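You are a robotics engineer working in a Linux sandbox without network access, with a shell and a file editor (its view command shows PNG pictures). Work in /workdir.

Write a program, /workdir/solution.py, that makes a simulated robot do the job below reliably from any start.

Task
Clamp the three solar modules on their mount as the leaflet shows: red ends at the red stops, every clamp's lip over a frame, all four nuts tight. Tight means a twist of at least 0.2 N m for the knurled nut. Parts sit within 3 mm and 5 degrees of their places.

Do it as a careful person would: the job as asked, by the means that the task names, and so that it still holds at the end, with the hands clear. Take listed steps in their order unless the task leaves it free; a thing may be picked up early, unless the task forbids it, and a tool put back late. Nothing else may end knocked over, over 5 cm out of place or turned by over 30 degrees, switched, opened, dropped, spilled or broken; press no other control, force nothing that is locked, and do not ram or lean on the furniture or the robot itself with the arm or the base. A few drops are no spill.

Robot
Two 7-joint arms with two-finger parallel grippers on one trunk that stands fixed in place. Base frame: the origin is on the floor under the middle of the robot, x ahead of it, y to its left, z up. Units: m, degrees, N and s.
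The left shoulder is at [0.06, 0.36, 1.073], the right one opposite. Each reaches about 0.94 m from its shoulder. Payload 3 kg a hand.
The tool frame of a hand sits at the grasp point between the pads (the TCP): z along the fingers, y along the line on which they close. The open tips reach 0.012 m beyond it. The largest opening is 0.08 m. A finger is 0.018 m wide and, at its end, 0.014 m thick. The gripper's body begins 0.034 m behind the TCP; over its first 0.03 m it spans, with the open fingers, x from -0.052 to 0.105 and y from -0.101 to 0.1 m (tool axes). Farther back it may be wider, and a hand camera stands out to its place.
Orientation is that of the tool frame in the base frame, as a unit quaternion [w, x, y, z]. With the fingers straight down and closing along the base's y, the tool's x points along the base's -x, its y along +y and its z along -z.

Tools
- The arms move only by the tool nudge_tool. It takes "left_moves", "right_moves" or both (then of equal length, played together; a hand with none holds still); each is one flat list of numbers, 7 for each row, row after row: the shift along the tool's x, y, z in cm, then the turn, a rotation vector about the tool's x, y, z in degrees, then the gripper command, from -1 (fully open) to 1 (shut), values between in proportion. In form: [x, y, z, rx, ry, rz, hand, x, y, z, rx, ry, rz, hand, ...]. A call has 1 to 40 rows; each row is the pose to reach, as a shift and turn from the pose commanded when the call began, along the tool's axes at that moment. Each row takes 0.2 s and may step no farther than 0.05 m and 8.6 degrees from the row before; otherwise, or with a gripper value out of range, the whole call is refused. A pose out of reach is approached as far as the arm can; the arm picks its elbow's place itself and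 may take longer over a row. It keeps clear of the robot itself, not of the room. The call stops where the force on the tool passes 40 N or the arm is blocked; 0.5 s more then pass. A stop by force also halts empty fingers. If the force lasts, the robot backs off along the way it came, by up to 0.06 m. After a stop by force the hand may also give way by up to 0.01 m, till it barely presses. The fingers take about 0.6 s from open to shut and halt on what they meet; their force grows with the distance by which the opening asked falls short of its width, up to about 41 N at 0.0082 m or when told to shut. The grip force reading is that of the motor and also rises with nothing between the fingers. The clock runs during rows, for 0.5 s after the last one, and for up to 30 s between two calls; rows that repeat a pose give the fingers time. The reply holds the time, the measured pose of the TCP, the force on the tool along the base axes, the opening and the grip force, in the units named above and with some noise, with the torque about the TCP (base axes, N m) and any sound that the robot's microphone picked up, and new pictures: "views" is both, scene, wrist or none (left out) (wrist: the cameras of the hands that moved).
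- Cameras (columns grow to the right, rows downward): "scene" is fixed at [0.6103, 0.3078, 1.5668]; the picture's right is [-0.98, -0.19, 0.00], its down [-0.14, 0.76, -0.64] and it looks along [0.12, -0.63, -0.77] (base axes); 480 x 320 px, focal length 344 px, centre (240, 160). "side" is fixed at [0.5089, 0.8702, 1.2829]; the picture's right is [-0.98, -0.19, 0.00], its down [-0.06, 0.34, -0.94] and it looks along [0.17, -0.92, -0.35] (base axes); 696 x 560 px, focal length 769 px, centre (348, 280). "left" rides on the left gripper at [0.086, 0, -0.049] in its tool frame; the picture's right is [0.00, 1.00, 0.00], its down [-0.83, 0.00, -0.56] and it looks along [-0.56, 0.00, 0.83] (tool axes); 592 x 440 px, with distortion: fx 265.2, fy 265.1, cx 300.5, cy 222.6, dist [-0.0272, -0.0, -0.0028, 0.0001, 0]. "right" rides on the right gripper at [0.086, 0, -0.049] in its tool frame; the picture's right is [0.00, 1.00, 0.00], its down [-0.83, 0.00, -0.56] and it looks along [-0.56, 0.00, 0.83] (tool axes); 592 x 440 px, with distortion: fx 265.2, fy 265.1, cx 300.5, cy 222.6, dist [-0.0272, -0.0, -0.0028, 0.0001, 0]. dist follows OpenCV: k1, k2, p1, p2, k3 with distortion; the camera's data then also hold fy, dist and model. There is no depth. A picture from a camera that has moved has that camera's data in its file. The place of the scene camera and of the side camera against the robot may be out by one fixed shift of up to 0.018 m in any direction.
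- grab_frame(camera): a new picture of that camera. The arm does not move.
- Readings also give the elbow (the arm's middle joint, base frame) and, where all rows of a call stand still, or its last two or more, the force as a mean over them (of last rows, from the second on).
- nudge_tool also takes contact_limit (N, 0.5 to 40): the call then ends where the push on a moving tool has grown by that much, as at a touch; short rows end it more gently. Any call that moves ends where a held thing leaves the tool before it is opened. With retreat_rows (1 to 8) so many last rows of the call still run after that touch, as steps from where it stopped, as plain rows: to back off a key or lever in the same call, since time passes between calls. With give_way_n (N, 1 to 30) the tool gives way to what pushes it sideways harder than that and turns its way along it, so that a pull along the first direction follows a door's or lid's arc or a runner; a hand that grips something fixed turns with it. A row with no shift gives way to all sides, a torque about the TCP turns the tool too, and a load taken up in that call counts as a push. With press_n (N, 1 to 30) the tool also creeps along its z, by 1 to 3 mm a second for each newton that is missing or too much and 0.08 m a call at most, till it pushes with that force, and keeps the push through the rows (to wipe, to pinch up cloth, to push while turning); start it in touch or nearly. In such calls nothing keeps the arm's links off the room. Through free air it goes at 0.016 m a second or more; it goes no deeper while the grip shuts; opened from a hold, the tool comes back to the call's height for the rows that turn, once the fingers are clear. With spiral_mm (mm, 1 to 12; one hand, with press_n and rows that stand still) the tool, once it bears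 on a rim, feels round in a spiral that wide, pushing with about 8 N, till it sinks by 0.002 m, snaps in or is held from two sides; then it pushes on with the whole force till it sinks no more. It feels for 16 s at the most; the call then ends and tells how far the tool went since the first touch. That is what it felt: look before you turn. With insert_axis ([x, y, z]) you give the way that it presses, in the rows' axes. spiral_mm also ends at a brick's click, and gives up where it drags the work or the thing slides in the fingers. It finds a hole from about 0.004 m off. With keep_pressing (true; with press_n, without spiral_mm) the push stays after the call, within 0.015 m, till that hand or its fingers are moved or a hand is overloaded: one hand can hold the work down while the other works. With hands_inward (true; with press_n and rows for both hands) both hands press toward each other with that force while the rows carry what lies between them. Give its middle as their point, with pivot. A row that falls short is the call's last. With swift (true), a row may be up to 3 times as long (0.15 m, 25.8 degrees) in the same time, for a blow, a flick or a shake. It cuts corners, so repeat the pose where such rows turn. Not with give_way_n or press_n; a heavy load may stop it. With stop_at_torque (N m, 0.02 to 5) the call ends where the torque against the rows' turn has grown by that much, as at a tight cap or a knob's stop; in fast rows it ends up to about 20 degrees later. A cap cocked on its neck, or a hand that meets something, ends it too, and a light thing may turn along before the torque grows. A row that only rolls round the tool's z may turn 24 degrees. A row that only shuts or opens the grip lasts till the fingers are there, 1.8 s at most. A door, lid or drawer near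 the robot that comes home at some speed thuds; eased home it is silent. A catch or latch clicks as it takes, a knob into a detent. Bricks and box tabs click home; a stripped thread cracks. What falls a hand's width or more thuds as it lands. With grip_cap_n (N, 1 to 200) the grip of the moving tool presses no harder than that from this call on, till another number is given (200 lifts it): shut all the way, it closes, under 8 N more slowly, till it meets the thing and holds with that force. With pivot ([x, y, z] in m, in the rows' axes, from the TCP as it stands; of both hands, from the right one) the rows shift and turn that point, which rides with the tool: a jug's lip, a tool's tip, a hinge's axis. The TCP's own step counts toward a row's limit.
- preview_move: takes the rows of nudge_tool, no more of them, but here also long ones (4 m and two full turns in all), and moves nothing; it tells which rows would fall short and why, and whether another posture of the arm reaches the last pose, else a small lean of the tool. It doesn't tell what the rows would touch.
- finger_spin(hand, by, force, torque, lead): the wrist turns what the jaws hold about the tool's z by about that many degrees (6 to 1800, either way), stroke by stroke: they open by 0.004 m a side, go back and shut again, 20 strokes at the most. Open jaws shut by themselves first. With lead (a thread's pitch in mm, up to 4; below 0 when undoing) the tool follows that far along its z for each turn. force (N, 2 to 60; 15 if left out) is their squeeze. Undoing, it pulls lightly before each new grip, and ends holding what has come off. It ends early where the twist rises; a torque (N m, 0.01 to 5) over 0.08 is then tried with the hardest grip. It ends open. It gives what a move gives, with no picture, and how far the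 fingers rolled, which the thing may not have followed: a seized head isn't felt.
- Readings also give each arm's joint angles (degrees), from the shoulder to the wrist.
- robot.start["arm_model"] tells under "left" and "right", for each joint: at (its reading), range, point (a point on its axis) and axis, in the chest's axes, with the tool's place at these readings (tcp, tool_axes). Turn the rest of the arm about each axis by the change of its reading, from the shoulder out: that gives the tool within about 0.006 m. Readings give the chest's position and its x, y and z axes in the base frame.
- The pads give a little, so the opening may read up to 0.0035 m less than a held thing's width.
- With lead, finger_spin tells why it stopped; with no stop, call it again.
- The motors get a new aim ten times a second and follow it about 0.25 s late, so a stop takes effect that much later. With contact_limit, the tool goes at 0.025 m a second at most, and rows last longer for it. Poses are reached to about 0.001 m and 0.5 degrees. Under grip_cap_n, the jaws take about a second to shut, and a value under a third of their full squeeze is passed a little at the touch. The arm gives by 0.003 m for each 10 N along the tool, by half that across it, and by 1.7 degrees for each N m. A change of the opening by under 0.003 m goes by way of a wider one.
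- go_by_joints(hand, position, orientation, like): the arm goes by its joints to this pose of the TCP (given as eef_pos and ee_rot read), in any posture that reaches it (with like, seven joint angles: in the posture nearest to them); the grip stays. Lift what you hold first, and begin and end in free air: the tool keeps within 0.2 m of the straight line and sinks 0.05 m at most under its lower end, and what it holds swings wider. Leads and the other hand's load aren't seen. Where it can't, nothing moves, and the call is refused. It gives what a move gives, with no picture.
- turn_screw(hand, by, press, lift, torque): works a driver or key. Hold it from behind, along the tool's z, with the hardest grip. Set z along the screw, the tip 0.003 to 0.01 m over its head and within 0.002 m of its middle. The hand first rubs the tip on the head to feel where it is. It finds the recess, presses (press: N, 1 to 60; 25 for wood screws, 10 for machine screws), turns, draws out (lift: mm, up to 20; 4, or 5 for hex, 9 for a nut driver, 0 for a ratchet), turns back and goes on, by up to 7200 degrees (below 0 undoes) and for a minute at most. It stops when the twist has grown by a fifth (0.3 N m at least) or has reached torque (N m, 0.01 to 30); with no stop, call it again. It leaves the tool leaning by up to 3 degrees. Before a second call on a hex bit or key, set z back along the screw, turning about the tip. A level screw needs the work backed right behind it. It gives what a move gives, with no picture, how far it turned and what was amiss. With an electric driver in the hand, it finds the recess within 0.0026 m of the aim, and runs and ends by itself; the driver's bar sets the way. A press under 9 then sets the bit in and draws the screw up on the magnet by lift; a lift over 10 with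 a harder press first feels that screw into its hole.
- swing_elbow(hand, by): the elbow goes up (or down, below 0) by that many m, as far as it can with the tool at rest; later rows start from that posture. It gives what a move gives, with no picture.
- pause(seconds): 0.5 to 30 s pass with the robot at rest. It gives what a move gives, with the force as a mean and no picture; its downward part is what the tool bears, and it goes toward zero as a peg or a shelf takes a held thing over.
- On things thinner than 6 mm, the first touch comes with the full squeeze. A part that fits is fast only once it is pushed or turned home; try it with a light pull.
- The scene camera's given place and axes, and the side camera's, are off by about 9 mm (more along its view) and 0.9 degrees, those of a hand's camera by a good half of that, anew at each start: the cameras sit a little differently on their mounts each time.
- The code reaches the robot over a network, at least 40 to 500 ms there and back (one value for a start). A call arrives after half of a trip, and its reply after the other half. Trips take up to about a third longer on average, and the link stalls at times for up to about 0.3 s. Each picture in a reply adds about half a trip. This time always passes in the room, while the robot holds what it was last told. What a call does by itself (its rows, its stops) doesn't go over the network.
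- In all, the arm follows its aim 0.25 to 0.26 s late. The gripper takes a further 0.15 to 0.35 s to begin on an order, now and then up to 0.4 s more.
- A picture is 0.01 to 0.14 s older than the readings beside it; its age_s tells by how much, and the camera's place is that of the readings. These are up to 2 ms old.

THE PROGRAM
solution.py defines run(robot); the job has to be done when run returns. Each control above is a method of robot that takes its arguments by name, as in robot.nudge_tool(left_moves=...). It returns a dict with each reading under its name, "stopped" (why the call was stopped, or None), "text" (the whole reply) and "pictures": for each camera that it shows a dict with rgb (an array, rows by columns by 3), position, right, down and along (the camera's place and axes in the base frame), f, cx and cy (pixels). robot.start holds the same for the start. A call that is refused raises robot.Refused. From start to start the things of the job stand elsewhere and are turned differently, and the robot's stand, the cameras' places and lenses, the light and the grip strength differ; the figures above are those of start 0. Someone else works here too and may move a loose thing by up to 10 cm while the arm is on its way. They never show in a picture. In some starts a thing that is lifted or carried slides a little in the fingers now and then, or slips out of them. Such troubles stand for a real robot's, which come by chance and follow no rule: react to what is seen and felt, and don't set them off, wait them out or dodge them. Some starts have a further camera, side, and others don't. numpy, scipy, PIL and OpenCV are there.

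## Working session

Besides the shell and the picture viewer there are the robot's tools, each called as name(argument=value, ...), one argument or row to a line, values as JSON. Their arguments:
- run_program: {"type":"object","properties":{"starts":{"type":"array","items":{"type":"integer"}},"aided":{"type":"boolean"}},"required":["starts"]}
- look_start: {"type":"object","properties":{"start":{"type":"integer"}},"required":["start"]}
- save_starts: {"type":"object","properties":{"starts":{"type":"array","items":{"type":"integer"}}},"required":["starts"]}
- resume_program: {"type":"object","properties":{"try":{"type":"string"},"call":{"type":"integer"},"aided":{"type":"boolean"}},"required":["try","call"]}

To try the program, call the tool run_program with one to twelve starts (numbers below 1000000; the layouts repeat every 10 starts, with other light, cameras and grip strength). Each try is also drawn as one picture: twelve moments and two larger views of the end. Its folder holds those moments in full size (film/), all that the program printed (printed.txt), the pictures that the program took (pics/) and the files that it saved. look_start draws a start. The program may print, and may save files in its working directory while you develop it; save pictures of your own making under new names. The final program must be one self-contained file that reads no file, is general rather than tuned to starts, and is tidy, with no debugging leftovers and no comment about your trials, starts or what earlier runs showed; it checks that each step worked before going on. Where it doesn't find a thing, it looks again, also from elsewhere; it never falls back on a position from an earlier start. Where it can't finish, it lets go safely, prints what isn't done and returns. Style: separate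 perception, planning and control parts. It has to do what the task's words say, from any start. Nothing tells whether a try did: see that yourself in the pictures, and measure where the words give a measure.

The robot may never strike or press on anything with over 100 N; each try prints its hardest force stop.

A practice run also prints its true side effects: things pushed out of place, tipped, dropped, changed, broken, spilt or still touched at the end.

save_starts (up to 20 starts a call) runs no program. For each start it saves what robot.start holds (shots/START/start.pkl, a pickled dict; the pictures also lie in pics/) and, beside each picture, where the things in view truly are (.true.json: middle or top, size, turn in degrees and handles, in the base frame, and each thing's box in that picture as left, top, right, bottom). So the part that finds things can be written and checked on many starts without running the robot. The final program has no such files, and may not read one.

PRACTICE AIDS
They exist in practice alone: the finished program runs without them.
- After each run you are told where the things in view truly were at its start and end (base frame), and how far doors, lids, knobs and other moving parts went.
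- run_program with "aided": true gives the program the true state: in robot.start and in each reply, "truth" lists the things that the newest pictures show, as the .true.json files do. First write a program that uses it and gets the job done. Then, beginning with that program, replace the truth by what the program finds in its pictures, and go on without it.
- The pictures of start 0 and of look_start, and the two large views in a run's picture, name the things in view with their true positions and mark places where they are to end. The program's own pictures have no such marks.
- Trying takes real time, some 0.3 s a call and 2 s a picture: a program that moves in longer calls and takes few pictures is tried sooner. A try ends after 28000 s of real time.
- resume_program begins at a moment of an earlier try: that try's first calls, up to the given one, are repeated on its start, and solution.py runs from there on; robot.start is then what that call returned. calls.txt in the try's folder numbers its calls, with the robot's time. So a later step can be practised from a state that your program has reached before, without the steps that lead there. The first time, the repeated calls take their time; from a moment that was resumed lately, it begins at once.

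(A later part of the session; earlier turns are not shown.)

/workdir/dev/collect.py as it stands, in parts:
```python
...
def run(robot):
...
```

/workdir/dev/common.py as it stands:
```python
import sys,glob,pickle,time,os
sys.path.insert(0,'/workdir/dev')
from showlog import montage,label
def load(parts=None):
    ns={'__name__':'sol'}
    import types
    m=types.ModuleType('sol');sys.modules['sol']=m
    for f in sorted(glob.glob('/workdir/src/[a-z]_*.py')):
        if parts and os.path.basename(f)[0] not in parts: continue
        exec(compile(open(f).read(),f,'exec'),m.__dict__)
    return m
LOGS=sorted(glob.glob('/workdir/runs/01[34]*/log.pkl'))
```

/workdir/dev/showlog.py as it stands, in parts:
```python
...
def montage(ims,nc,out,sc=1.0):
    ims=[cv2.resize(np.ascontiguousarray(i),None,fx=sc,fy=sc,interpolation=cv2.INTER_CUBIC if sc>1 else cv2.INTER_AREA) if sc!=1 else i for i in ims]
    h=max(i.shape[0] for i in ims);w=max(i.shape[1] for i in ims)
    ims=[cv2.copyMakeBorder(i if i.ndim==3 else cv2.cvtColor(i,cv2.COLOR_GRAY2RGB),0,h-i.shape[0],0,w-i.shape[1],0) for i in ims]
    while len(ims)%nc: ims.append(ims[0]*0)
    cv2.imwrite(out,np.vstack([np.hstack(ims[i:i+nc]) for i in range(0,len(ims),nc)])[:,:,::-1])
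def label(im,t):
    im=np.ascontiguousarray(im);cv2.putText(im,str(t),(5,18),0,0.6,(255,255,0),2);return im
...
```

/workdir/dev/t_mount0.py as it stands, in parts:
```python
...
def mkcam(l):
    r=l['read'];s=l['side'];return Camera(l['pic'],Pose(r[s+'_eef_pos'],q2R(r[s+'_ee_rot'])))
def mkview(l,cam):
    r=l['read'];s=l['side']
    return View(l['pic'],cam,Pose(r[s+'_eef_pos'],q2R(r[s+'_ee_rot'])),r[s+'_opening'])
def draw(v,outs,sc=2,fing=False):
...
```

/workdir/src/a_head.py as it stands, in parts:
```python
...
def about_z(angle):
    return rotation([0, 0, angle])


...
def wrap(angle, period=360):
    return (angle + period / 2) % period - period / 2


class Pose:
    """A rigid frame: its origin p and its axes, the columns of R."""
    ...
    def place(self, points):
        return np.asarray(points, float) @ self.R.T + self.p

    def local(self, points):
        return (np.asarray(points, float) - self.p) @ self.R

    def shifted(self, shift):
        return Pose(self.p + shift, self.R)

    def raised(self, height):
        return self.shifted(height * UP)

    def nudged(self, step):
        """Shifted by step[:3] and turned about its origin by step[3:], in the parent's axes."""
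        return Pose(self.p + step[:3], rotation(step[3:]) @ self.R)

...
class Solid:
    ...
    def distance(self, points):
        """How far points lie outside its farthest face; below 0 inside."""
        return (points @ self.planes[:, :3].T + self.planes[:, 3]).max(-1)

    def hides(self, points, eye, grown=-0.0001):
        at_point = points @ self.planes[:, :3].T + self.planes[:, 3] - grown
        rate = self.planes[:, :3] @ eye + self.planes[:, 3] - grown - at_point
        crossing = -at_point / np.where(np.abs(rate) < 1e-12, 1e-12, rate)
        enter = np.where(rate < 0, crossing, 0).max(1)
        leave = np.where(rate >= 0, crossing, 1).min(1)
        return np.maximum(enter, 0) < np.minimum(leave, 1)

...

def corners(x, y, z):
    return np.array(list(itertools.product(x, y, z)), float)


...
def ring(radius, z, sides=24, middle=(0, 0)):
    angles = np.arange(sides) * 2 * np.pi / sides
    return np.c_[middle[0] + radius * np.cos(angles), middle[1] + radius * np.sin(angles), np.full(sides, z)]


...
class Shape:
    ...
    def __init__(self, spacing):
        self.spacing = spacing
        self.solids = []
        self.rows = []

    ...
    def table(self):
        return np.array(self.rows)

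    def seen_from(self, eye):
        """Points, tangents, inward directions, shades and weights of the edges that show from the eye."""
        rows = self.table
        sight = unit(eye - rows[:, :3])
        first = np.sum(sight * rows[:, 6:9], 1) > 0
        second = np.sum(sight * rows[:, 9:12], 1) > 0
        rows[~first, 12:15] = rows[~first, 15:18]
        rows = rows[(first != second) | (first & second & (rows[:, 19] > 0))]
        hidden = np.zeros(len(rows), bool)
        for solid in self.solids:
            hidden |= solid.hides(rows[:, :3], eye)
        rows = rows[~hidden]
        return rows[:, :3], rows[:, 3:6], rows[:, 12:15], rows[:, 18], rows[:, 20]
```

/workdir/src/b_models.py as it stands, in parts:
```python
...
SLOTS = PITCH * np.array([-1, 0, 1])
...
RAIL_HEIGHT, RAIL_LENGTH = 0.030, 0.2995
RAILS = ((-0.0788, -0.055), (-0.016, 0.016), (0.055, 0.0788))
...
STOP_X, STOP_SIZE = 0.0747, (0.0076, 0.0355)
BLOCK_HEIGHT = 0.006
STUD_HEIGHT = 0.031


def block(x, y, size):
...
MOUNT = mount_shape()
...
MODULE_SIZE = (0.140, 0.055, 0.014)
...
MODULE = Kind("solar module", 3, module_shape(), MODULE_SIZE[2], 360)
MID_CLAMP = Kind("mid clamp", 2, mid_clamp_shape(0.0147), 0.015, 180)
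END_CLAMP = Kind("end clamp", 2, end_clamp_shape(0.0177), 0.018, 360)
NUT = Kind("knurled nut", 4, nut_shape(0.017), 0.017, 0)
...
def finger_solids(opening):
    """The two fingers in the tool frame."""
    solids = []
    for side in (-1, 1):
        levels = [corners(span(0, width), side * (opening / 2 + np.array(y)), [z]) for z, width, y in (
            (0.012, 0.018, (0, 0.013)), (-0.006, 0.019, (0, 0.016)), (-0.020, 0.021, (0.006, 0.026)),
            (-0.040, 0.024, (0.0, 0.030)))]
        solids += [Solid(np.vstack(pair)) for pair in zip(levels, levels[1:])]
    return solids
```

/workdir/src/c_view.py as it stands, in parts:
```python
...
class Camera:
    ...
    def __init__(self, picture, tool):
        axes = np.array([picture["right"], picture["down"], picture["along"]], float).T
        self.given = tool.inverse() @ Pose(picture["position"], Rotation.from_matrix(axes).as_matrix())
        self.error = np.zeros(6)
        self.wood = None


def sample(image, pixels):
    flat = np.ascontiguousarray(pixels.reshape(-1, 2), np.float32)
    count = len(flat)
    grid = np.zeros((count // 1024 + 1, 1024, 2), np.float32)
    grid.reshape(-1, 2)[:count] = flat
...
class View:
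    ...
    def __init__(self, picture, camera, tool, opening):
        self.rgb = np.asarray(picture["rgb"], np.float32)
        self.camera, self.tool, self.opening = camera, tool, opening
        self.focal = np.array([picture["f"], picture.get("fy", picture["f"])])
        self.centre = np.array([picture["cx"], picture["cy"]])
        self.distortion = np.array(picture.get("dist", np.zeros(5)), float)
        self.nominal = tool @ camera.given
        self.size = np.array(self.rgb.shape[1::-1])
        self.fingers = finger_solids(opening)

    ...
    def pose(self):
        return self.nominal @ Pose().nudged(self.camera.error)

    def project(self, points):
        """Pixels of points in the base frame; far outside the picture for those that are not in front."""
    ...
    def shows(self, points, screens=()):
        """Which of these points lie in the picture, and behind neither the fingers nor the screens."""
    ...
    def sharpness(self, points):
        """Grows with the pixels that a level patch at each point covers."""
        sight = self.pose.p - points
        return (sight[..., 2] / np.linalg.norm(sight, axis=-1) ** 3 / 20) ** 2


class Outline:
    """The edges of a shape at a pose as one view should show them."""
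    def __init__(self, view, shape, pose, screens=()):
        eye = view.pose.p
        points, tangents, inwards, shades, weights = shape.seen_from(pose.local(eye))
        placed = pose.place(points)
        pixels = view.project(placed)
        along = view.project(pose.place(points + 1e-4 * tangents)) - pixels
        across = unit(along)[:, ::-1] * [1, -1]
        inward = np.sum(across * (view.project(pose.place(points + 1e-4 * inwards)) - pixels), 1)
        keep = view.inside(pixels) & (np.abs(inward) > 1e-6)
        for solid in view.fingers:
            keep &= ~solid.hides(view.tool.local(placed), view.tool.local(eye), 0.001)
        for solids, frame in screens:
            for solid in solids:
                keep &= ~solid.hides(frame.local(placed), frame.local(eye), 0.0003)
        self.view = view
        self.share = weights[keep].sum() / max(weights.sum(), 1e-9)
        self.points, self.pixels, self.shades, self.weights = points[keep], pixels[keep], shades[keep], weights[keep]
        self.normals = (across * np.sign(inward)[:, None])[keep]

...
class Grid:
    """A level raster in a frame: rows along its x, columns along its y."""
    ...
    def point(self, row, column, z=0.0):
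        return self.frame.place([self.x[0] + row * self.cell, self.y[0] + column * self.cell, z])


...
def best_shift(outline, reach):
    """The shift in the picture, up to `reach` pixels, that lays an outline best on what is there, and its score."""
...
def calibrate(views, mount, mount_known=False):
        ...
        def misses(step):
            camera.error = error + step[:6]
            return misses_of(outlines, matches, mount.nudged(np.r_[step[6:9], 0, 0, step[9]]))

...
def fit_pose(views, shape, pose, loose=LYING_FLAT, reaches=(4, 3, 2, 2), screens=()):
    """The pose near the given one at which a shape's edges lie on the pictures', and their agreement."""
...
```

View /workdir/view/a.png

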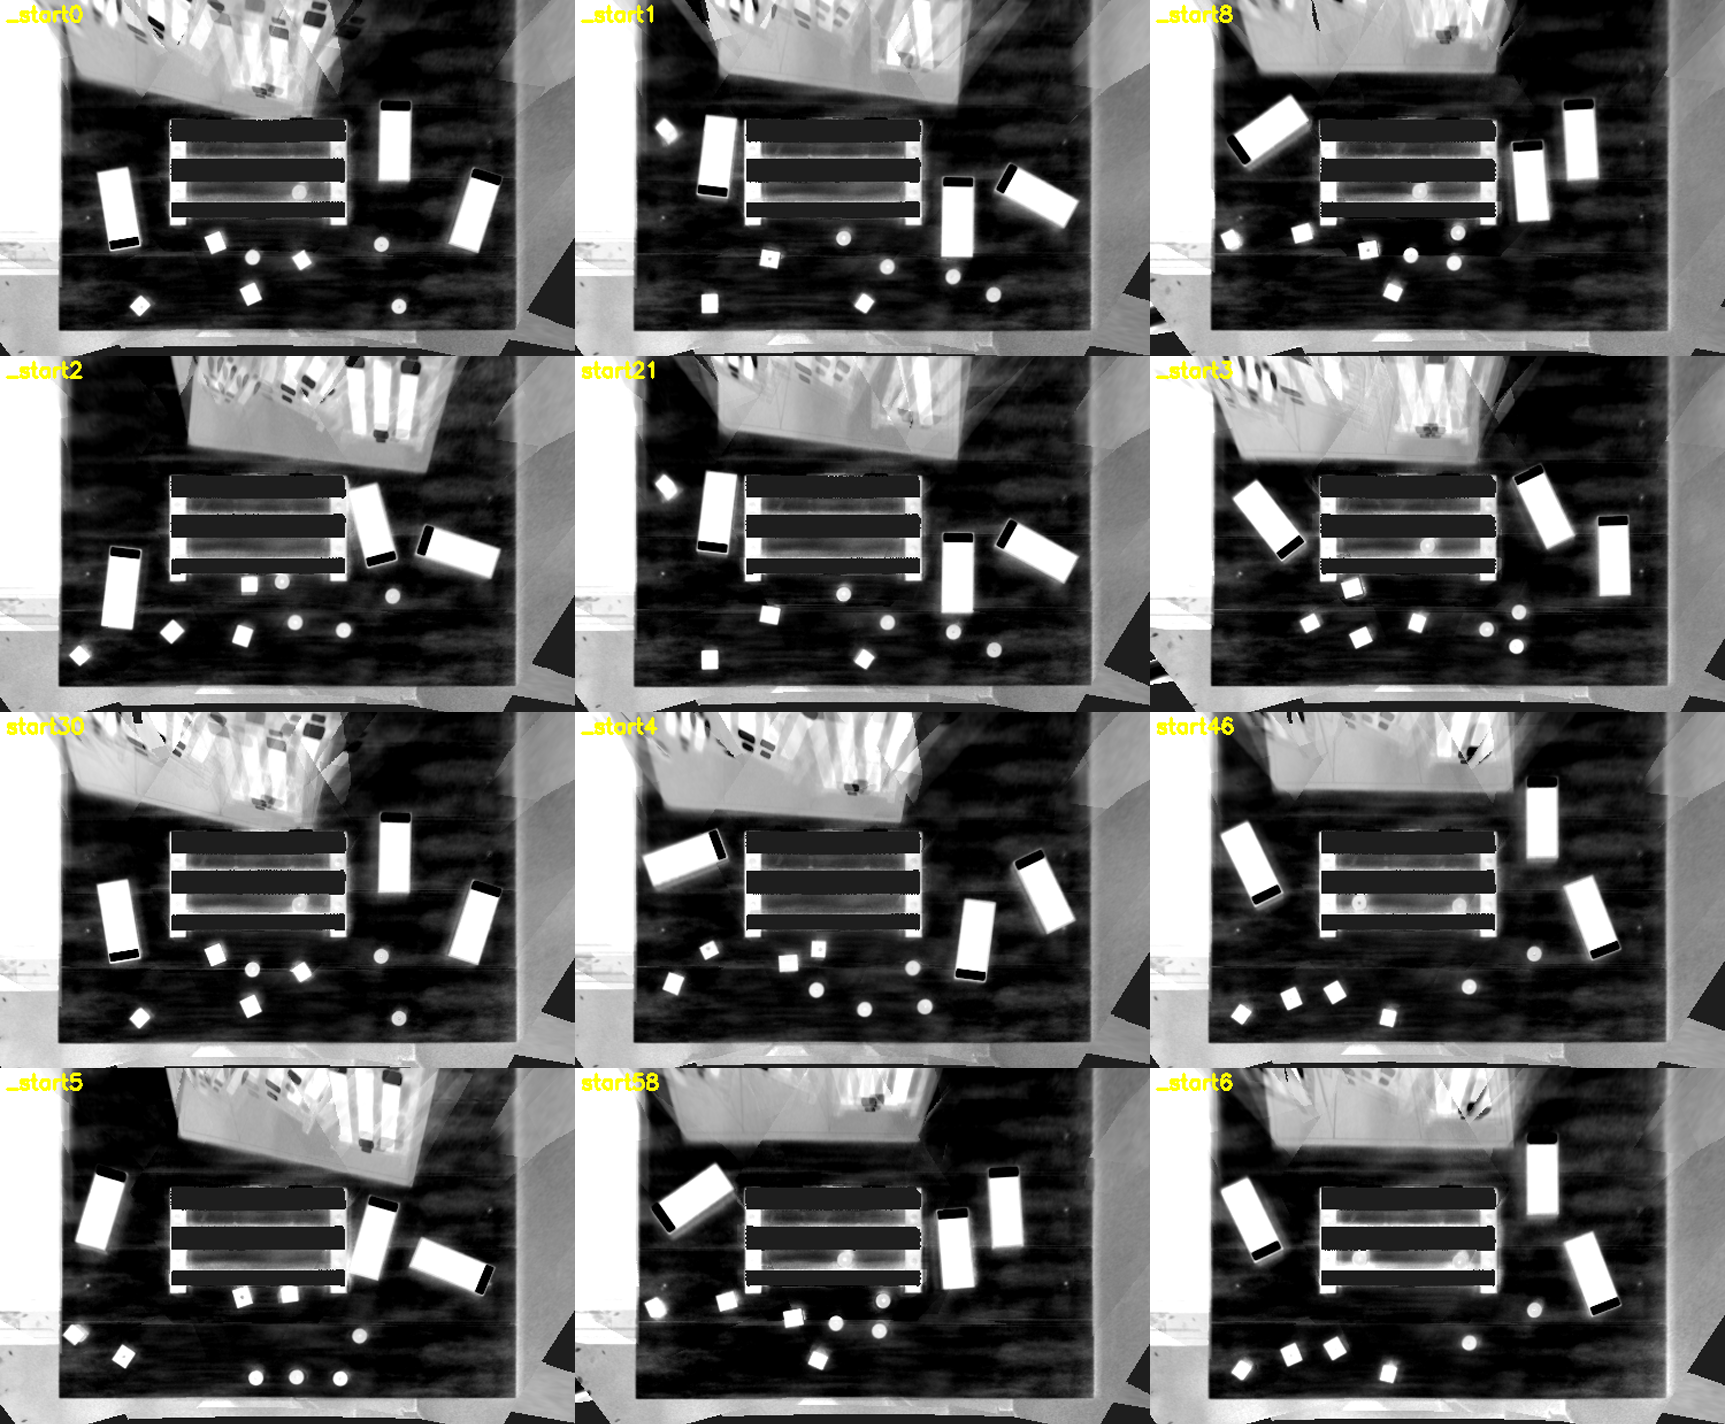

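```bash
cd /workdir && cat > src/d_find.py <<'EOF'


@dataclass(eq=False)
class Part:
    kind: Kind
    pose: Pose
    score: float = 1.0

    @property
    def body(self):
        return self.kind.shape.solids, self.pose


@dataclass
class Table:
    """The table top: its frame under the mount's middle, its limits in that frame, and the leaflet's foot."""
    frame: Pose
    near: float
    right: float
    left: float
    leaflet: Pose

    def bare(self, points, margin=0.0):
        """Which points lie over the top, and not behind the leaflet's foot."""
        x, y, _ = np.moveaxis(self.frame.local(points), -1, 0)
        back, aside, _ = np.moveaxis(self.leaflet.local(points), -1, 0)
        covered = (back > -margin) & (np.abs(aside) < LEAFLET_WIDTH / 2 + margin + 0.3 * np.maximum(back, 0))
        return (x > self.near + margin) & (y > self.right + margin) & (y < self.left - margin) & ~covered


WOOD_TO_METAL = 0.22
GOOD_FIT = 0.5


def learn_wood(views, mount):
    """Notes how warm the table's wood looks to the views' camera."""
    points = Grid(mount, (-0.22, -0.10), (-0.3, 0.3), 0.005).points(-RAIL_HEIGHT)
    views[0].camera.wood = np.median(np.concatenate(
        [sample(view.warmth, view.project(points))[view.shows(points)] for view in views]))


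def strangeness(views, points, screens=()):
    """For each point, how unlike wood it looks (0 to 1) in the views that show it, and whether any does."""
    total, weight = 0.0, 1e-9
    for view in views:
        cold = (view.camera.wood - sample(view.warmth, view.project(points))) / WOOD_TO_METAL
        sharp = view.shows(points, screens) * view.sharpness(points)
        total, weight = total + sharp * np.clip(np.maximum(cold, -cold - 0.8), 0, 1), weight + sharp
    return (total / weight).astype(np.float32), (weight > 0.003).astype(np.float32)


def stand_out(strange, seen, inner, outer):
    """How much stranger a patch is than the band around it, for each place of the patch."""
    def mean(mask):
        mask = mask.astype(np.float32) / mask.sum()
        cover = cv2.filter2D(seen, -1, mask, borderType=cv2.BORDER_CONSTANT)
        return cv2.filter2D(strange * seen, -1, mask, borderType=cv2.BORDER_CONSTANT) / (cover + 0.05), cover
    (patch, cover), (band, _) = mean(inner), mean(outer & ~inner)
    return (patch - band) * (cover > 0.4)


def turned_patch(yaw, size, cell):
    """The x and y of a square raster's cells, in axes turned by the yaw."""
    half = np.ceil(size / cell / 2) * cell
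    return np.moveaxis(Grid(Pose(R=about_z(-yaw)), *[(-half, half + cell / 2)] * 2, cell).points()[..., :2], -1, 0)


def find_table(views, mount):
    grid = Grid(mount.raised(-RAIL_HEIGHT), (-0.44, 0.40), (-0.70, 0.60), 0.004)
    strange, seen = strangeness(views, grid.points(), [(MOUNT.solids, mount)])
    wooden = (0.3 - np.minimum(strange, 0.6)) * seen
    in_front = wooden[(grid.x > -0.24) & (grid.x < -0.1)].sum(0)
    sums = np.cumsum(in_front)
    right, left = grid.y[np.argmin(np.where(grid.y < 0, sums, np.inf))], grid.y[np.argmax(sums)]
    near = grid.x[np.argmin(np.cumsum(wooden[grid.x < -0.1][:, (grid.y > right) & (grid.y < left)].sum(1)))]
    seen *= (grid.x[:, None] > RAILS[2][1]) & (grid.y > right) & (grid.y < left)
    best = (-np.inf, None)
    for yaw in np.arange(-30, 31, 1.5):
        back, aside = turned_patch(yaw, LEAFLET_WIDTH + 0.1, grid.cell)
        sheet = (back > 0) & (back < 0.03) & (np.abs(aside) < LEAFLET_WIDTH / 2)
        around = (np.abs(back) < 0.03) & (np.abs(aside) < LEAFLET_WIDTH / 2 + 0.04)
        scores = cv2.filter2D(-wooden * seen, -1, 2.0 * sheet - around, borderType=cv2.BORDER_CONSTANT)
        _, score, _, (column, row) = cv2.minMaxLoc(scores)
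        if score > best[0]:
            best = (score, Pose(grid.point(row, column), grid.frame.R @ about_z(yaw)))
    return Table(grid.frame, near, right, left, best[1])


def red_sides(views, mount):
    """For each slot, the side (1 or -1 along the mount's x) of its red stop; 0 where that doesn't show."""
    def redness(side, y):
        points = mount.place([[side * STOP_X, y + along, BLOCK_HEIGHT] for along in np.linspace(-0.012, 0.012, 7)])
        colours = np.vstack([sample(view.rgb, view.project(points))[view.shows(points)] for view in views])
        return np.median(np.log((colours[:, 0] + 10) / (colours[:, 1] + 10))) if len(colours) else np.nan
    leads = [redness(1, y) - redness(-1, y) for y in SLOTS]
    return [int(lead > 0.2) - int(lead < -0.2) for lead in leads]


def peaks(scores, least, apart, most):
    scores = scores.copy()
    for _ in range(most):
        _, score, _, (column, row) = cv2.minMaxLoc(scores)
        if score < least:
            return
        yield row, column
        cv2.circle(scores, (column, row), apart, 0, -1)


def sharpest(views, point, screens=(), most=3):
    showing = [view for view in views if view.shows(point[None], screens)[0]]
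    return sorted(showing, key=lambda view: -view.sharpness(point))[:most]


def slide_into_place(view, shape, pose, reach, screens=()):
    """The pose moved level by up to `reach` to where its outline fits the picture best, and that fit."""
    outline = Outline(view, shape, pose, screens)
    if outline.share < 0.25:
        return pose, 0.0
    slopes = (view.project(pose.p + 0.001 * np.eye(3)[:2]) - view.project(pose.p)).T / 0.001
    shift, score = best_shift(outline, int(np.clip(reach * np.linalg.norm(slopes, 2), 3, 24)))
    return pose.shifted(np.r_[np.linalg.solve(slopes, shift), 0]), score


def best_part(views, kind, poses, reach, screens=(), loose=LYING_FLAT, tries=3):
    """The best fit of a kind of part that starts from any of these poses."""
    slid = sorted((slide_into_place(views[0], kind.shape, pose, reach, screens) for pose in poses), key=lambda s: -s[1])
    fits = [fit_pose(views, kind.shape, pose, loose, screens=screens) for pose, _ in slid[:tries]]
    return Part(kind, *max(fits, key=lambda fit: fit[1]))


def looks_black(views, pose):
    """Whether a small part's top is far darker than what lies around it."""
    def grey(view, radius):
        return np.median(sample(view.tones, view.project(pose.place(ring(radius, 0))))[:, 0])
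    return min(grey(view, 0.007) / grey(view, 0.04) for view in views) < 0.62


def find_modules(views, grid, strange, seen, screens):
    yaws = np.arange(0, 180, 6)
    scores = []
    for yaw in yaws:
        x, y = np.abs(turned_patch(yaw, 0.18, grid.cell))
        inner, outer = ((x < MODULE_SIZE[0] / 2 + rim) & (y < MODULE_SIZE[1] / 2 + rim) for rim in (0, 0.012))
        scores.append(stand_out(strange, seen, inner, outer))
    for row, column in peaks(np.max(scores, 0), 0.5, 25, 6):
        middle = grid.point(row, column, MODULE.height)
        yaw = grid.frame.yaw + yaws[np.argmax([score[row, column] for score in scores])]
        near = sharpest(views, middle, screens)
        poses = [Pose(middle, about_z(yaw + flip + turn)) for flip in (0, 180) for turn in (-3, 0, 3)]
        if near:
            yield best_part(near, MODULE, poses, 0.008, screens)


def small_part_at(views, foot, screens):
    """The clamp or nut that fits best on this spot of the table."""
    black = looks_black(views, Pose(foot + NUT.height * UP))
    found = []
    for kind in (END_CLAMP, NUT) if black else (MID_CLAMP, NUT):
        poses = [Pose(foot + kind.height * UP, about_z(yaw)) for yaw in np.arange(0, max(kind.period, 1), 12)]
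        found.append(best_part(views, kind, poses, 0.007, screens))
    return max(found, key=lambda part: part.score)


def find_small_parts(views, grid, strange, seen, screens):
    radius = np.hypot(*turned_patch(0, 0.05, grid.cell))
    for row, column in peaks(stand_out(strange, seen, radius < 0.013, radius < 0.024), 0.12, 10, 16):
        near = sharpest(views, grid.point(row, column, NUT.height), screens)
        if near:
            yield small_part_at(near, grid.point(row, column), screens)


def find_parts(views, table, mount, others=(), middle=(0, 0), extent=0.6):
    """The parts that lie on the table, up to `extent` from `middle` in its frame, besides the known `others`."""
    x = max(middle[0] - extent, table.near), min(middle[0] + extent, 0.3)
    y = max(middle[1] - extent, table.right), min(middle[1] + extent, table.left)
    grid = Grid(table.frame, x, y, 0.002)
    screens = [(MOUNT.solids, mount)]
    points = grid.points(0.014)
    strange, seen = strangeness(views, points, screens + [part.body for part in others])
    seen *= table.bare(points, 0.008)
    modules = [part for part in find_modules(views, grid, strange, seen, screens) if part.score > GOOD_FIT]
    for part in modules:
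        seen *= part.body[0][0].distance(part.pose.local(grid.points(0.01))) > 0.003
    parts = []
    for part in sorted(modules + list(find_small_parts(views, grid, strange, seen, screens)), key=lambda p: -p.score):
        if part.score > GOOD_FIT and all(np.linalg.norm(part.pose.p - kept.pose.p) > 0.018 for kept in parts):
            parts.append(part)
    return parts
EOF
python - <<'EOF'
import re
s=open('/workdir/src/b_models.py').read()
s=s.replace("STUD_HEIGHT = 0.031\n","STUD_HEIGHT = 0.031\nLEAFLET_WIDTH = 0.43\n")
open('/workdir/src/b_models.py','w').write(s)
EOF
cat > dev/t_find.py <<'EOF'
from t_mount0 import *
cal=pickle.load(open('dev/cal.pkl','rb'))
NAMES={'solar module':0.754,'mid clamp':0.755,'end clamp':0.758,'knurled nut':0.757}
def truepose(t):
    R=about_z(t['yaw']+(90 if t['name']=='solar module' else 0));p=np.array([*t['centre'][:2],NAMES[t['name']]])
    if t['name']=='end clamp': p=p-R[:,0]*0.0035
    return Pose(p,R)
def setup(f):
    X=pickle.load(open(f,'rb'));L=X['log'];cam=mkcam(L[0]);cam.error=cal[f][2];M=Pose(*cal[f][:2])
    vs=[mkview(l,cam) for l in L[:10]];learn_wood(vs,M)
    return X,L,cam,M,vs
if __name__=='__main__':
  W={}
  for f in LOGS:
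    X,L,cam,M,vs=setup(f)
    t0=time.time();tb=find_table(vs,M);t1=time.time();parts=find_parts(vs,tb,M);dt=time.time()-t1
    T=[(t['name'],truepose(t)) for t in X['truth'] if t['name'] in NAMES];out=[]
    for n,P in T:
        m=min(parts,key=lambda m:np.linalg.norm(P.p-m.pose.p));d=np.linalg.norm((P.p-m.pose.p)[:2])*1000
        if d>1.5 or m.kind.name!=n or m.score<0.65 or (m.kind.period and abs(wrap(P.yaw-m.pose.yaw,m.kind.period))>2.5): out.append('%s@%s:%s %.2f/%.1f/%.0f'%(n,P.p[:2].round(2),m.kind.name,m.score,d,wrap(P.yaw-m.pose.yaw)))
    print(f[-15:-8],'%.1f %.1fs'%(t1-t0,dt),np.round([tb.near,tb.right,tb.left],3),tb.leaflet.p[:2].round(3),round(tb.leaflet.yaw),red_sides(vs,M),len(parts),len(T),out)
    W[f]=(M.p,M.R,tb.near,tb.right,tb.left,tb.leaflet.p,tb.leaflet.R,[(p.kind.name,p.pose.p,p.pose.R) for p in parts])
  pickle.dump(W,open('dev/worlds.pkl','wb'))
EOF
python dev/t_find.py
```

```text
_start0 0.7 17.9s [-0.28  -0.464  0.352] [ 0.926 -0.102] -14 [1, -1, 1] 11 11 []
_start1 0.9 18.7s [-0.28  -0.464  0.352] [ 0.95 -0.23] -9 [1, -1, 1] 11 11 []
_start8 1.1 18.6s [-0.28  -0.464  0.352] [ 0.982 -0.119] 0 [1, -1, 1] 10 11 ['end clamp@[0.67 0.13]:end clamp 0.64/1.4/-0', 'knurled nut@[ 0.76 -0.2 ]:knurled nut 0.87/97.4/-131']
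_start2 0.8 16.1s [-0.28  -0.464  0.352] [ 0.922 -0.318] -6 [1, -1, 1] 11 11 ['end clamp@[0.57 0.08]:end clamp 0.62/0.3/0']
start21 0.8 12.3s [-0.28  -0.464  0.352] [ 0.95  -0.231] -9 [1, -1, 1] 11 11 []
_start3 0.7 16.7s [-0.28  -0.464  0.352] [ 0.922 -0.092] 0 [1, -1, 1] 10 11 ['knurled nut@[ 0.76 -0.21]:end clamp 0.79/135.7/32']
start30 0.7 15.7s [-0.28  -0.464  0.352] [ 0.926 -0.102] -14 [1, -1, 1] 10 11 ['knurled nut@[ 0.75 -0.3 ]:end clamp 0.78/116.9/-87']
_start4 0.8 18.9s [-0.28  -0.464  0.352] [ 0.922 -0.142] -3 [1, -1, 1] 12 11 ['end clamp@[ 0.68 -0.21]:end clamp 0.64/0.5/-0']
start46 0.9 17.8s [-0.28  -0.464  0.352] [ 0.97 -0.19] 0 [1, -1, 1] 10 11 ['knurled nut@[ 0.76 -0.14]:mid clamp 0.89/160.6/61']
_start5 0.9 15.4s [-0.28  -0.464  0.352] [ 0.938 -0.298] -12 [1, -1, 1] 12 11 []
start58 0.9 16.4s [-0.28  -0.464  0.352] [ 0.982 -0.124] 0 [1, -1, 1] 10 11 ['end clamp@[0.67 0.13]:end clamp 0.64/0.5/0', 'knurled nut@[ 0.76 -0.2 ]:knurled nut 0.89/97.1/-136']
_start6 0.7 13.3s [-0.28  -0.448  0.352] [ 0.966 -0.182] -1 [1, -1, 1] 9 11 ['knurled nut@[ 0.76 -0.14]:mid clamp 0.85/160.4/61', 'knurled nut@[ 0.75 -0.32]:knurled nut 0.77/141.5/90']
start69 0.9 17.1s [-0.28  -0.356  0.352] [ 0.95 -0.33] 3 [1, -1, 1] 12 11 []
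_start7 1.0 17.4s [-0.28  -0.464  0.352] [ 0.91 -0.21] 2 [1, -1, 1] 11 11 ['end clamp@[ 0.64 -0.23]:end clamp 0.50/7.2/-180']
_start9 0.9 19.0s [-0.28  -0.348  0.352] [ 0.95 -0.33] 3 [1, -1, 1] 11 11 ['solar module@[ 0.66 -0.6 ]:mid clamp 0.61/51.5/91']
```

```bash
cd /workdir && cat > dev/t_prof.py <<'EOF'
from t_find import *
import cProfile,pstats
X,L,cam,M,vs=setup(LOGS[2]);tb=find_table(vs,M)
cProfile.run('parts=find_parts(vs,tb,M)','/tmp/p')
pstats.Stats('/tmp/p').sort_stats('cumtime').print_stats(22)
EOF
python dev/t_prof.py | cut -c1-140 | tail -28; nproc; python -c "
import cv2;print(cv2.getNumThreads())"
```

```text
   Ordered by: cumulative time
   List reduced from 216 to 22 due to restriction <22>

   ncalls  tottime  percall  cumtime  percall filename:lineno(function)
        1    0.000    0.000   19.061   19.061 {built-in method builtins.exec}
        1    0.000    0.000   19.061   19.061 <string>:1(<module>)
        1    0.002    0.002   19.061   19.061 /workdir/src/d_find.py:172(find_parts)
       35    0.003    0.000   15.341    0.438 /workdir/src/d_find.py:124(best_part)
       17    0.000    0.000   15.001    0.882 /workdir/src/d_find.py:164(find_small_parts)
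       16    0.004    0.000   13.650    0.853 /workdir/src/d_find.py:154(small_part_at)
       73    0.032    0.000   10.968    0.150 /workdir/src/c_view.py:262(fit_pose)
     1314    0.587    0.000    9.869    0.008 /workdir/src/c_view.py:91(__init__)
    40581    4.504    0.000    6.324    0.000 /workdir/src/a_head.py:105(hides)
   417/96    0.004    0.000    4.379    0.046 {built-in method builtins.sorted}
      354    0.003    0.000    4.369    0.012 /workdir/src/d_find.py:126(<genexpr>)
      319    0.029    0.000    4.365    0.014 /workdir/src/d_find.py:114(slide_into_place)
    16248    1.926    0.000    4.334    0.000 /workdir/src/c_view.py:43(project)
        4    0.005    0.001    3.229    0.807 /workdir/src/d_find.py:138(find_modules)
   102485    2.148    0.000    2.148    0.000 {method 'reduce' of 'numpy.ufunc' objects}
      292    0.138    0.000    2.142    0.007 /workdir/src/c_view.py:139(robust_fit)
     2044    0.008    0.000    1.902    0.001 /workdir/src/c_view.py:271(<lambda>)
     1314    0.492    0.000    1.871    0.001 /workdir/src/c_view.py:110(steps)
      200    0.056    0.000    1.812    0.009 /workdir/src/c_view.py:72(shows)
     2044    0.095    0.000    1.768    0.001 /workdir/src/c_view.py:214(misses_of)
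      319    0.397    0.001    1.615    0.005 /workdir/src/c_view.py:204(best_shift)
    17663    0.110    0.000    1.540    0.000 /workdir/src/c_view.py:39(pose)


2
2
```

```bash
cd /workdir && python - <<'EOF'
s=open('src/a_head.py').read()
s=s.replace('''def corners(x, y, z):''','''class Solids(list):
    """Convex bodies in one frame."""

    @cached_property
    def planes(self):
        most = max(len(solid.planes) for solid in self)
        return np.array([np.resize(solid.planes, (most, 4)) for solid in self])

    def near(self, middle, radius):
        """For each solid and face, whether that face fails to part the solid from a ball."""
        return self.planes[..., :3] @ middle + self.planes[..., 3] < radius

    def hides(self, points, eye, grown=-0.0001):
        hidden = np.zeros(len(points), bool)
        if len(points):
            middle = points.mean(0)
            between = self.near(middle, np.linalg.norm(points - middle, axis=1).max() + grown) | self.near(eye, grown)
            for i in np.flatnonzero(between.all(1)):
                hidden |= self[i].hides(points, eye, grown)
        return hidden


def corners(x, y, z):''')
s=s.replace("def hides(self, points, eye, grown=-0.0001):\n        at_point","def hides(self, points, eye, grown):\n        at_point")
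s=s.replace("        self.solids = []\n","        self.solids = Solids()\n")
s=s.replace('''        hidden = np.zeros(len(rows), bool)
        for solid in self.solids:
            hidden |= solid.hides(rows[:, :3], eye)
        rows = rows[~hidden]
''','''        rows = rows[~self.solids.hides(rows[:, :3], eye)]
''')
open('src/a_head.py','w').write(s)
s=open('src/b_models.py').read()
s=s.replace("    solids = []\n    for side in (-1, 1):\n        levels","    solids = Solids()\n    for side in (-1, 1):\n        levels")
open('src/b_models.py','w').write(s)
s=open('src/c_view.py').read()
s=s.replace('''        for solid in view.fingers:
            keep &= ~solid.hides(view.tool.local(placed), view.tool.local(eye), 0.001)
        for solids, frame in screens:
            for solid in solids:
                keep &= ~solid.hides(frame.local(placed), frame.local(eye), 0.0003)
''','''        keep &= ~view.fingers.hides(view.tool.local(placed), view.tool.local(eye), 0.001)
        for solids, frame in screens:
            keep &= ~solids.hides(frame.local(placed), frame.local(eye), 0.0003)
''')
s=s.replace('''        self.error = np.zeros(6)
        self.wood = None
''','''        self.wood = None
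        self.correct(np.zeros(6))

    def correct(self, error):
        self.error = error
        self.pose = self.given @ Pose().nudged(error)
''')
s=s.replace("        self.nominal = tool @ camera.given\n","")
s=s.replace("return self.nominal @ Pose().nudged(self.camera.error)","return self.tool @ self.camera.pose")
s=s.replace("            camera.error = error + step[:6]\n","            camera.correct(error + step[:6])\n")
open('src/c_view.py','w').write(s)
s=open('dev/t_find.py').read()
s=s.replace("cam.error=cal[f][2]","cam.correct(cal[f][2])")
open('dev/t_find.py','w').write(s)
EOF
python dev/t_prof.py | cut -c1-140 | tail -22 | head -14
cat > dev/t_ch.py <<'EOF'
from t_find import *
ims=[]
for f in [LOGS[i] for i in (2,5,6,11)]:
    X,L,cam,M,vs=setup(f);tb=find_table(vs,M)
    g=Grid(tb.frame,(-0.12,0.1),(-0.17,0.17),0.002);sc=[(MOUNT.solids,M)]
    st,seen=strangeness(vs,g.points(0.014),sc)
    radius=np.hypot(*turned_patch(0,0.05,g.cell));so=stand_out(st,seen,radius<0.013,radius<0.024)
    for a in (st*seen*200+30*seen,so*400+60): ims.append(np.dstack([np.clip(a,0,255).astype(np.uint8)[::-1,::-1]]*3))
    ims[-2:]=[cv2.resize(i,None,fx=3,fy=3) for i in ims[-2:]]
    ims.append(vs[4].rgb.astype(np.uint8)[::-1,::-1][110:440,41:551])
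    for t in X['truth']:
        P=truepose(t) if t['name'] in NAMES else None
        if P is not None and np.all(np.abs(M.local(P.p)[:2])<[0.06,0.15]):
            near=sharpest(vs,P.p,sc);print(f[-15:-8],[vs.index(v) for v in near],fit_pose(near,NUT.shape,P,screens=sc)[1],[round(fit_pose([v],NUT.shape,P,screens=sc)[1],2) for v in near])
montage(ims,3,'view/a.png')
EOF
python dev/t_ch.py
```

```text
        1    0.001    0.001   11.912   11.912 /workdir/src/d_find.py:172(find_parts)
       35    0.002    0.000    8.649    0.247 /workdir/src/d_find.py:124(best_part)
       17    0.000    0.000    8.203    0.483 /workdir/src/d_find.py:164(find_small_parts)
       16    0.004    0.000    7.318    0.457 /workdir/src/d_find.py:154(small_part_at)
       73    0.026    0.000    5.934    0.081 /workdir/src/c_view.py:263(fit_pose)
     1314    0.260    0.000    3.953    0.003 /workdir/src/c_view.py:94(__init__)
    16248    1.752    0.000    2.999    0.000 /workdir/src/c_view.py:46(project)
        4    0.006    0.001    2.975    0.744 /workdir/src/d_find.py:138(find_modules)
   417/96    0.004    0.000    2.718    0.028 {built-in method builtins.sorted}
      354    0.003    0.000    2.711    0.008 /workdir/src/d_find.py:126(<genexpr>)
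      319    0.023    0.000    2.707    0.008 /workdir/src/d_find.py:114(slide_into_place)
     3942    0.208    0.000    2.150    0.001 /workdir/src/a_head.py:135(hides)
     1314    0.451    0.000    1.758    0.001 /workdir/src/c_view.py:111(steps)
      292    0.129    0.000    1.671    0.006 /workdir/src/c_view.py:140(robust_fit)
_start8 [4, 5, 3] 0.91420636255541 [np.float64(0.94), np.float64(0.9), np.float64(0.94)]
_start3 [4, 3, 5] 0.9356567249678732 [np.float64(0.94), np.float64(0.95), np.float64(0.94)]
start30 [3, 4, 2] 0.9161373511479095 [np.float64(0.97), np.float64(0.91), np.float64(0.92)]
_start6 [5, 4, 9] 0.8974692616634561 [np.float64(0.91), np.float64(0.89), np.float64(0.89)]
_start6 [3, 4, 2] 0.8801995466660507 [np.float64(0.95), np.float64(0.84), np.float64(0.87)]
```

View /workdir/view/a.png

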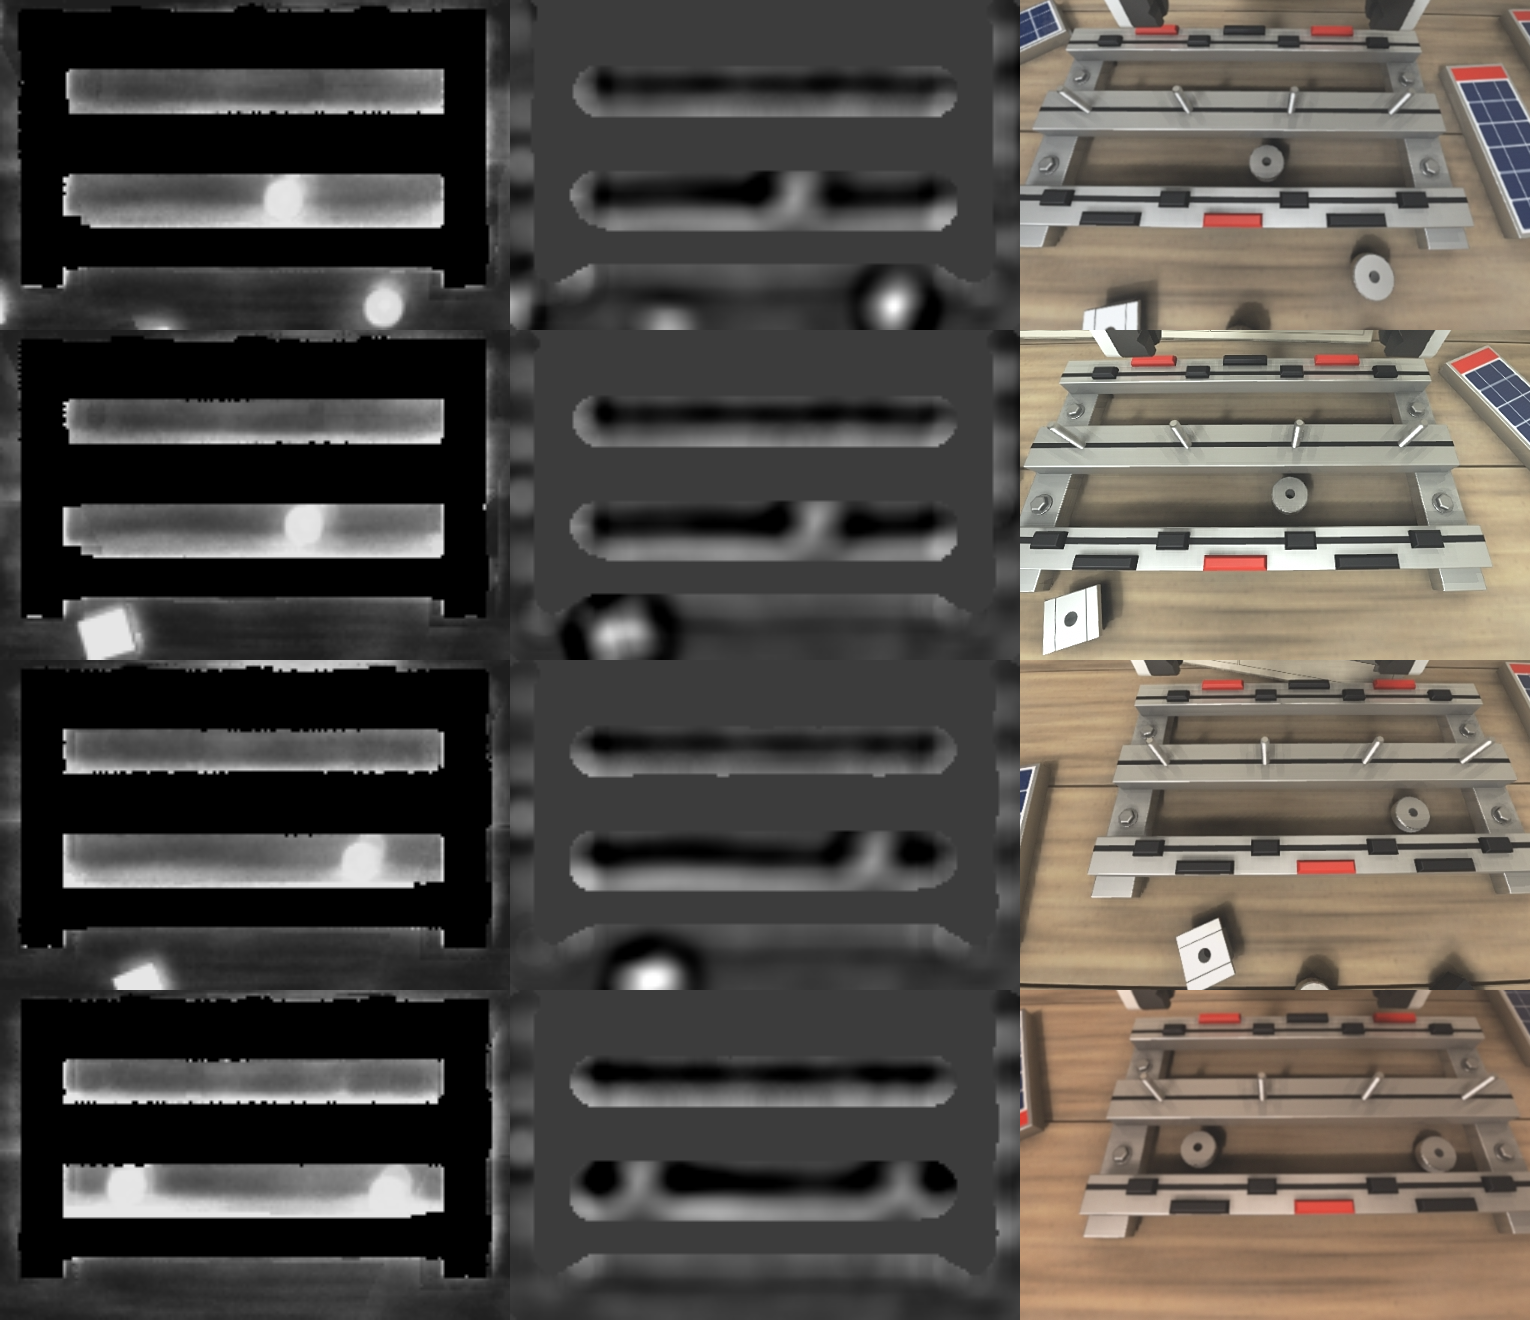

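```bash
cd /workdir && python - <<'EOF'
s=open('src/d_find.py').read()
s=s.replace('''    wooden = (0.3 - np.minimum(strange, 0.6)) * seen
    in_front = wooden[(grid.x > -0.24) & (grid.x < -0.1)].sum(0)
    sums = np.cumsum(in_front)
    right, left = grid.y[np.argmin(np.where(grid.y < 0, sums, np.inf))], grid.y[np.argmax(sums)]
''','''    wooden = (0.3 - np.minimum(strange, 0.6)) * seen
    across = np.cumsum(np.percentile(wooden[(grid.x > -0.26) & (grid.x < 0.08)], 80, axis=0) - 0.05)
    right, left = grid.y[np.argmin(np.where(grid.y < 0, across, np.inf))], grid.y[np.argmax(across)]
''')
s=s.replace('''def find_parts(views, table, mount, others=(), middle=(0, 0), extent=0.6):''','''def without_shadows(grid, strange, seen):
    """The shadow between the rails is the same all along them; only what differs from it counts there."""
    strange = strange.copy()
    along = np.abs(grid.y) < RAIL_LENGTH / 2
    for row in np.flatnonzero(np.abs(grid.x) < RAILS[2][1]):
        values = strange[row, along & (seen[row] > 0)]
        if len(values) > 25:
            usual = np.median(values)
            strange[row, along] = np.clip((strange[row, along] - usual) / (1.1 - usual), 0, 1)
            seen[row, along] *= usual < 0.8
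    return strange


def find_parts(views, table, mount, others=(), middle=(0, 0), extent=0.6):''')
s=s.replace('''    seen *= table.bare(points, 0.008)
''','''    seen *= table.bare(points, 0.008)
    strange = without_shadows(grid, strange, seen)
''')
s=s.replace("0.12, 10, 16)","0.2, 10, 16)")
open('src/d_find.py','w').write(s)
s=open('dev/t_find.py').read()
s=s.replace("    print(f[-15:-8],'%.1f","    out+=['FALSE %s %s %.2f'%(m.kind.name,m.pose.p.round(3),m.score) for m in parts if min(np.linalg.norm(P.p-m.pose.p) for n,P in T)>0.01]\n    print(f[-15:-8],'%.1f")
open('dev/t_find.py','w').write(s)
EOF
python dev/t_find.py
```

```text
_start0 0.7 9.7s [-0.28  -0.464  0.352] [ 0.926 -0.102] -14 [1, -1, 1] 11 11 []
_start1 0.8 9.9s [-0.28  -0.464  0.352] [ 0.95 -0.23] -9 [1, -1, 1] 11 11 []
_start8 0.9 10.4s [-0.28  -0.464  0.352] [ 0.982 -0.119] 0 [1, -1, 1] 11 11 ['end clamp@[0.67 0.13]:end clamp 0.64/1.4/-0']
_start2 0.7 9.3s [-0.28  -0.464  0.352] [ 0.922 -0.318] -6 [1, -1, 1] 11 11 ['end clamp@[0.57 0.08]:end clamp 0.62/0.3/0']
start21 0.9 10.2s [-0.28  -0.464  0.352] [ 0.95  -0.231] -9 [1, -1, 1] 11 11 []
_start3 0.8 11.1s [-0.28  -0.464  0.352] [ 0.922 -0.092] 0 [1, -1, 1] 11 11 []
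start30 0.8 9.8s [-0.28  -0.464  0.352] [ 0.926 -0.102] -14 [1, -1, 1] 11 11 []
_start4 0.7 10.3s [-0.28  -0.464  0.352] [ 0.922 -0.142] -3 [1, -1, 1] 12 11 ['end clamp@[ 0.68 -0.21]:end clamp 0.64/0.5/-0', 'FALSE knurled nut [0.797 0.074 0.757] 0.50']
start46 0.7 10.2s [-0.28  -0.464  0.352] [ 0.97 -0.19] 0 [1, -1, 1] 11 11 []
_start5 0.9 8.9s [-0.28  -0.464  0.352] [ 0.938 -0.298] -12 [1, -1, 1] 12 11 ['FALSE knurled nut [ 0.727 -0.388  0.757] 0.54']
start58 0.6 10.4s [-0.28  -0.464  0.352] [ 0.982 -0.124] 0 [1, -1, 1] 11 11 ['end clamp@[0.67 0.13]:end clamp 0.64/0.5/0']
_start6 0.9 10.0s [-0.28  -0.46   0.352] [ 0.966 -0.182] -1 [1, -1, 1] 11 11 []
start69 0.8 10.4s [-0.28  -0.464  0.352] [ 0.95  -0.334] 3 [1, -1, 1] 11 11 []
_start7 0.9 9.6s [-0.28  -0.464  0.352] [ 0.91 -0.21] 2 [1, -1, 1] 11 11 ['end clamp@[ 0.64 -0.23]:end clamp 0.50/7.2/-180']
_start9 0.8 10.5s [-0.28  -0.46   0.352] [ 0.95  -0.334] 3 [1, -1, 1] 11 11 []
```

```bash
cd /workdir && cat > dev/t_end.py <<'EOF'
from t_find import *
ims=[]
def crop(v,outs,p,r=40,sc=4):
    im=draw(v,outs,sc);c=v.project(p);h,w=im.shape[:2];x,y=w-int(c[0]*sc),h-int(c[1]*sc)
    im=cv2.copyMakeBorder(im,r*sc,r*sc,r*sc,r*sc,0);return np.ascontiguousarray(im[y:y+2*r*sc,x:x+2*r*sc])
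if __name__=='__main__':
  for f in LOGS:
    X,L,cam,M,vs=setup(f);sc=[(MOUNT.solids,M)]
    for t in X['truth']:
        if t['name']!='end clamp': continue
        P=truepose(t);near=sharpest(vs,P.p,sc)
        r=[fit_pose(near,END_CLAMP.shape,P@Pose([0.0035,0,0],about_z(a))@Pose([-0.0035,0,0]),screens=sc) for a in (0,90,180,270)]
        print(f[-15:-8],P.p[:2].round(2),[round(float(x[1]),2) for x in r],end=' | ')
        if r[0][1]<0.68 and len(ims)<15:
            for v in near: ims.append(label(crop(v,[Outline(v,END_CLAMP.shape,r[0][0],sc)],P.p),f[-10:-8]+' %.2f'%r[0][1]))
    print()
  montage(ims,6,'view/a.png',0.9)
EOF
python dev/t_end.py
```

```text
_start0 [ 0.55 -0.03] [0.76, 0.38, 0.48, 0.34] | _start0 [ 0.64 -0.31] [0.77, 0.41, 0.5, 0.46] | 
_start1 [0.86 0.06] [0.7, 0.41, 0.42, 0.5] | _start1 [ 0.56 -0.28] [0.76, 0.43, 0.56, 0.47] | 
_start8 [0.67 0.13] [0.61, 0.39, 0.42, 0.42] | _start8 [ 0.58 -0.16] [0.73, 0.35, 0.45, 0.32] | 
_start2 [0.57 0.08] [0.62, 0.41, 0.42, 0.47] | _start2 [ 0.69 -0.21] [0.66, 0.31, 0.42, 0.35] | 
start21 [0.86 0.06] [0.71, 0.44, 0.49, 0.5] | start21 [ 0.56 -0.28] [0.74, 0.35, 0.5, 0.41] | 
_start3 [ 0.63 -0.01] [0.84, 0.38, 0.54, 0.43] | _start3 [ 0.62 -0.2 ] [0.79, 0.39, 0.48, 0.34] | 
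start30 [ 0.55 -0.03] [0.79, 0.39, 0.52, 0.28] | start30 [ 0.64 -0.31] [0.78, 0.35, 0.54, 0.45] | 
_start4 [ 0.68 -0.01] [0.79, 0.32, 0.51, 0.36] | _start4 [ 0.68 -0.21] [0.64, 0.44, 0.4, 0.46] | 
start46 [0.56 0.06] [0.73, 0.46, 0.44, 0.39] | start46 [ 0.56 -0.2 ] [0.76, 0.45, 0.52, 0.41] | 
_start5 [0.63 0.09] [0.66, 0.29, 0.36, 0.38] | _start5 [ 0.7  -0.28] [0.73, 0.42, 0.49, 0.39] | 
start58 [0.67 0.13] [0.61, 0.38, 0.4, 0.4] | start58 [ 0.58 -0.16] [0.74, 0.3, 0.46, 0.36] | 
_start6 [0.56 0.06] [0.69, 0.48, 0.46, 0.4] | _start6 [ 0.56 -0.2 ] [0.67, 0.42, 0.46, 0.39] | 
start69 [0.6  0.08] [0.76, 0.35, 0.43, 0.37] | start69 [ 0.65 -0.11] [0.67, 0.31, 0.41, 0.33] | 
_start7 [ 0.63 -0.04] [0.75, 0.45, 0.51, 0.36] | _start7 [ 0.64 -0.23] [0.76, 0.42, 0.52, 0.41] | 
_start9 [0.6  0.08] [0.75, 0.33, 0.46, 0.34] | _start9 [ 0.65 -0.11] [0.73, 0.37, 0.46, 0.38] | 
```

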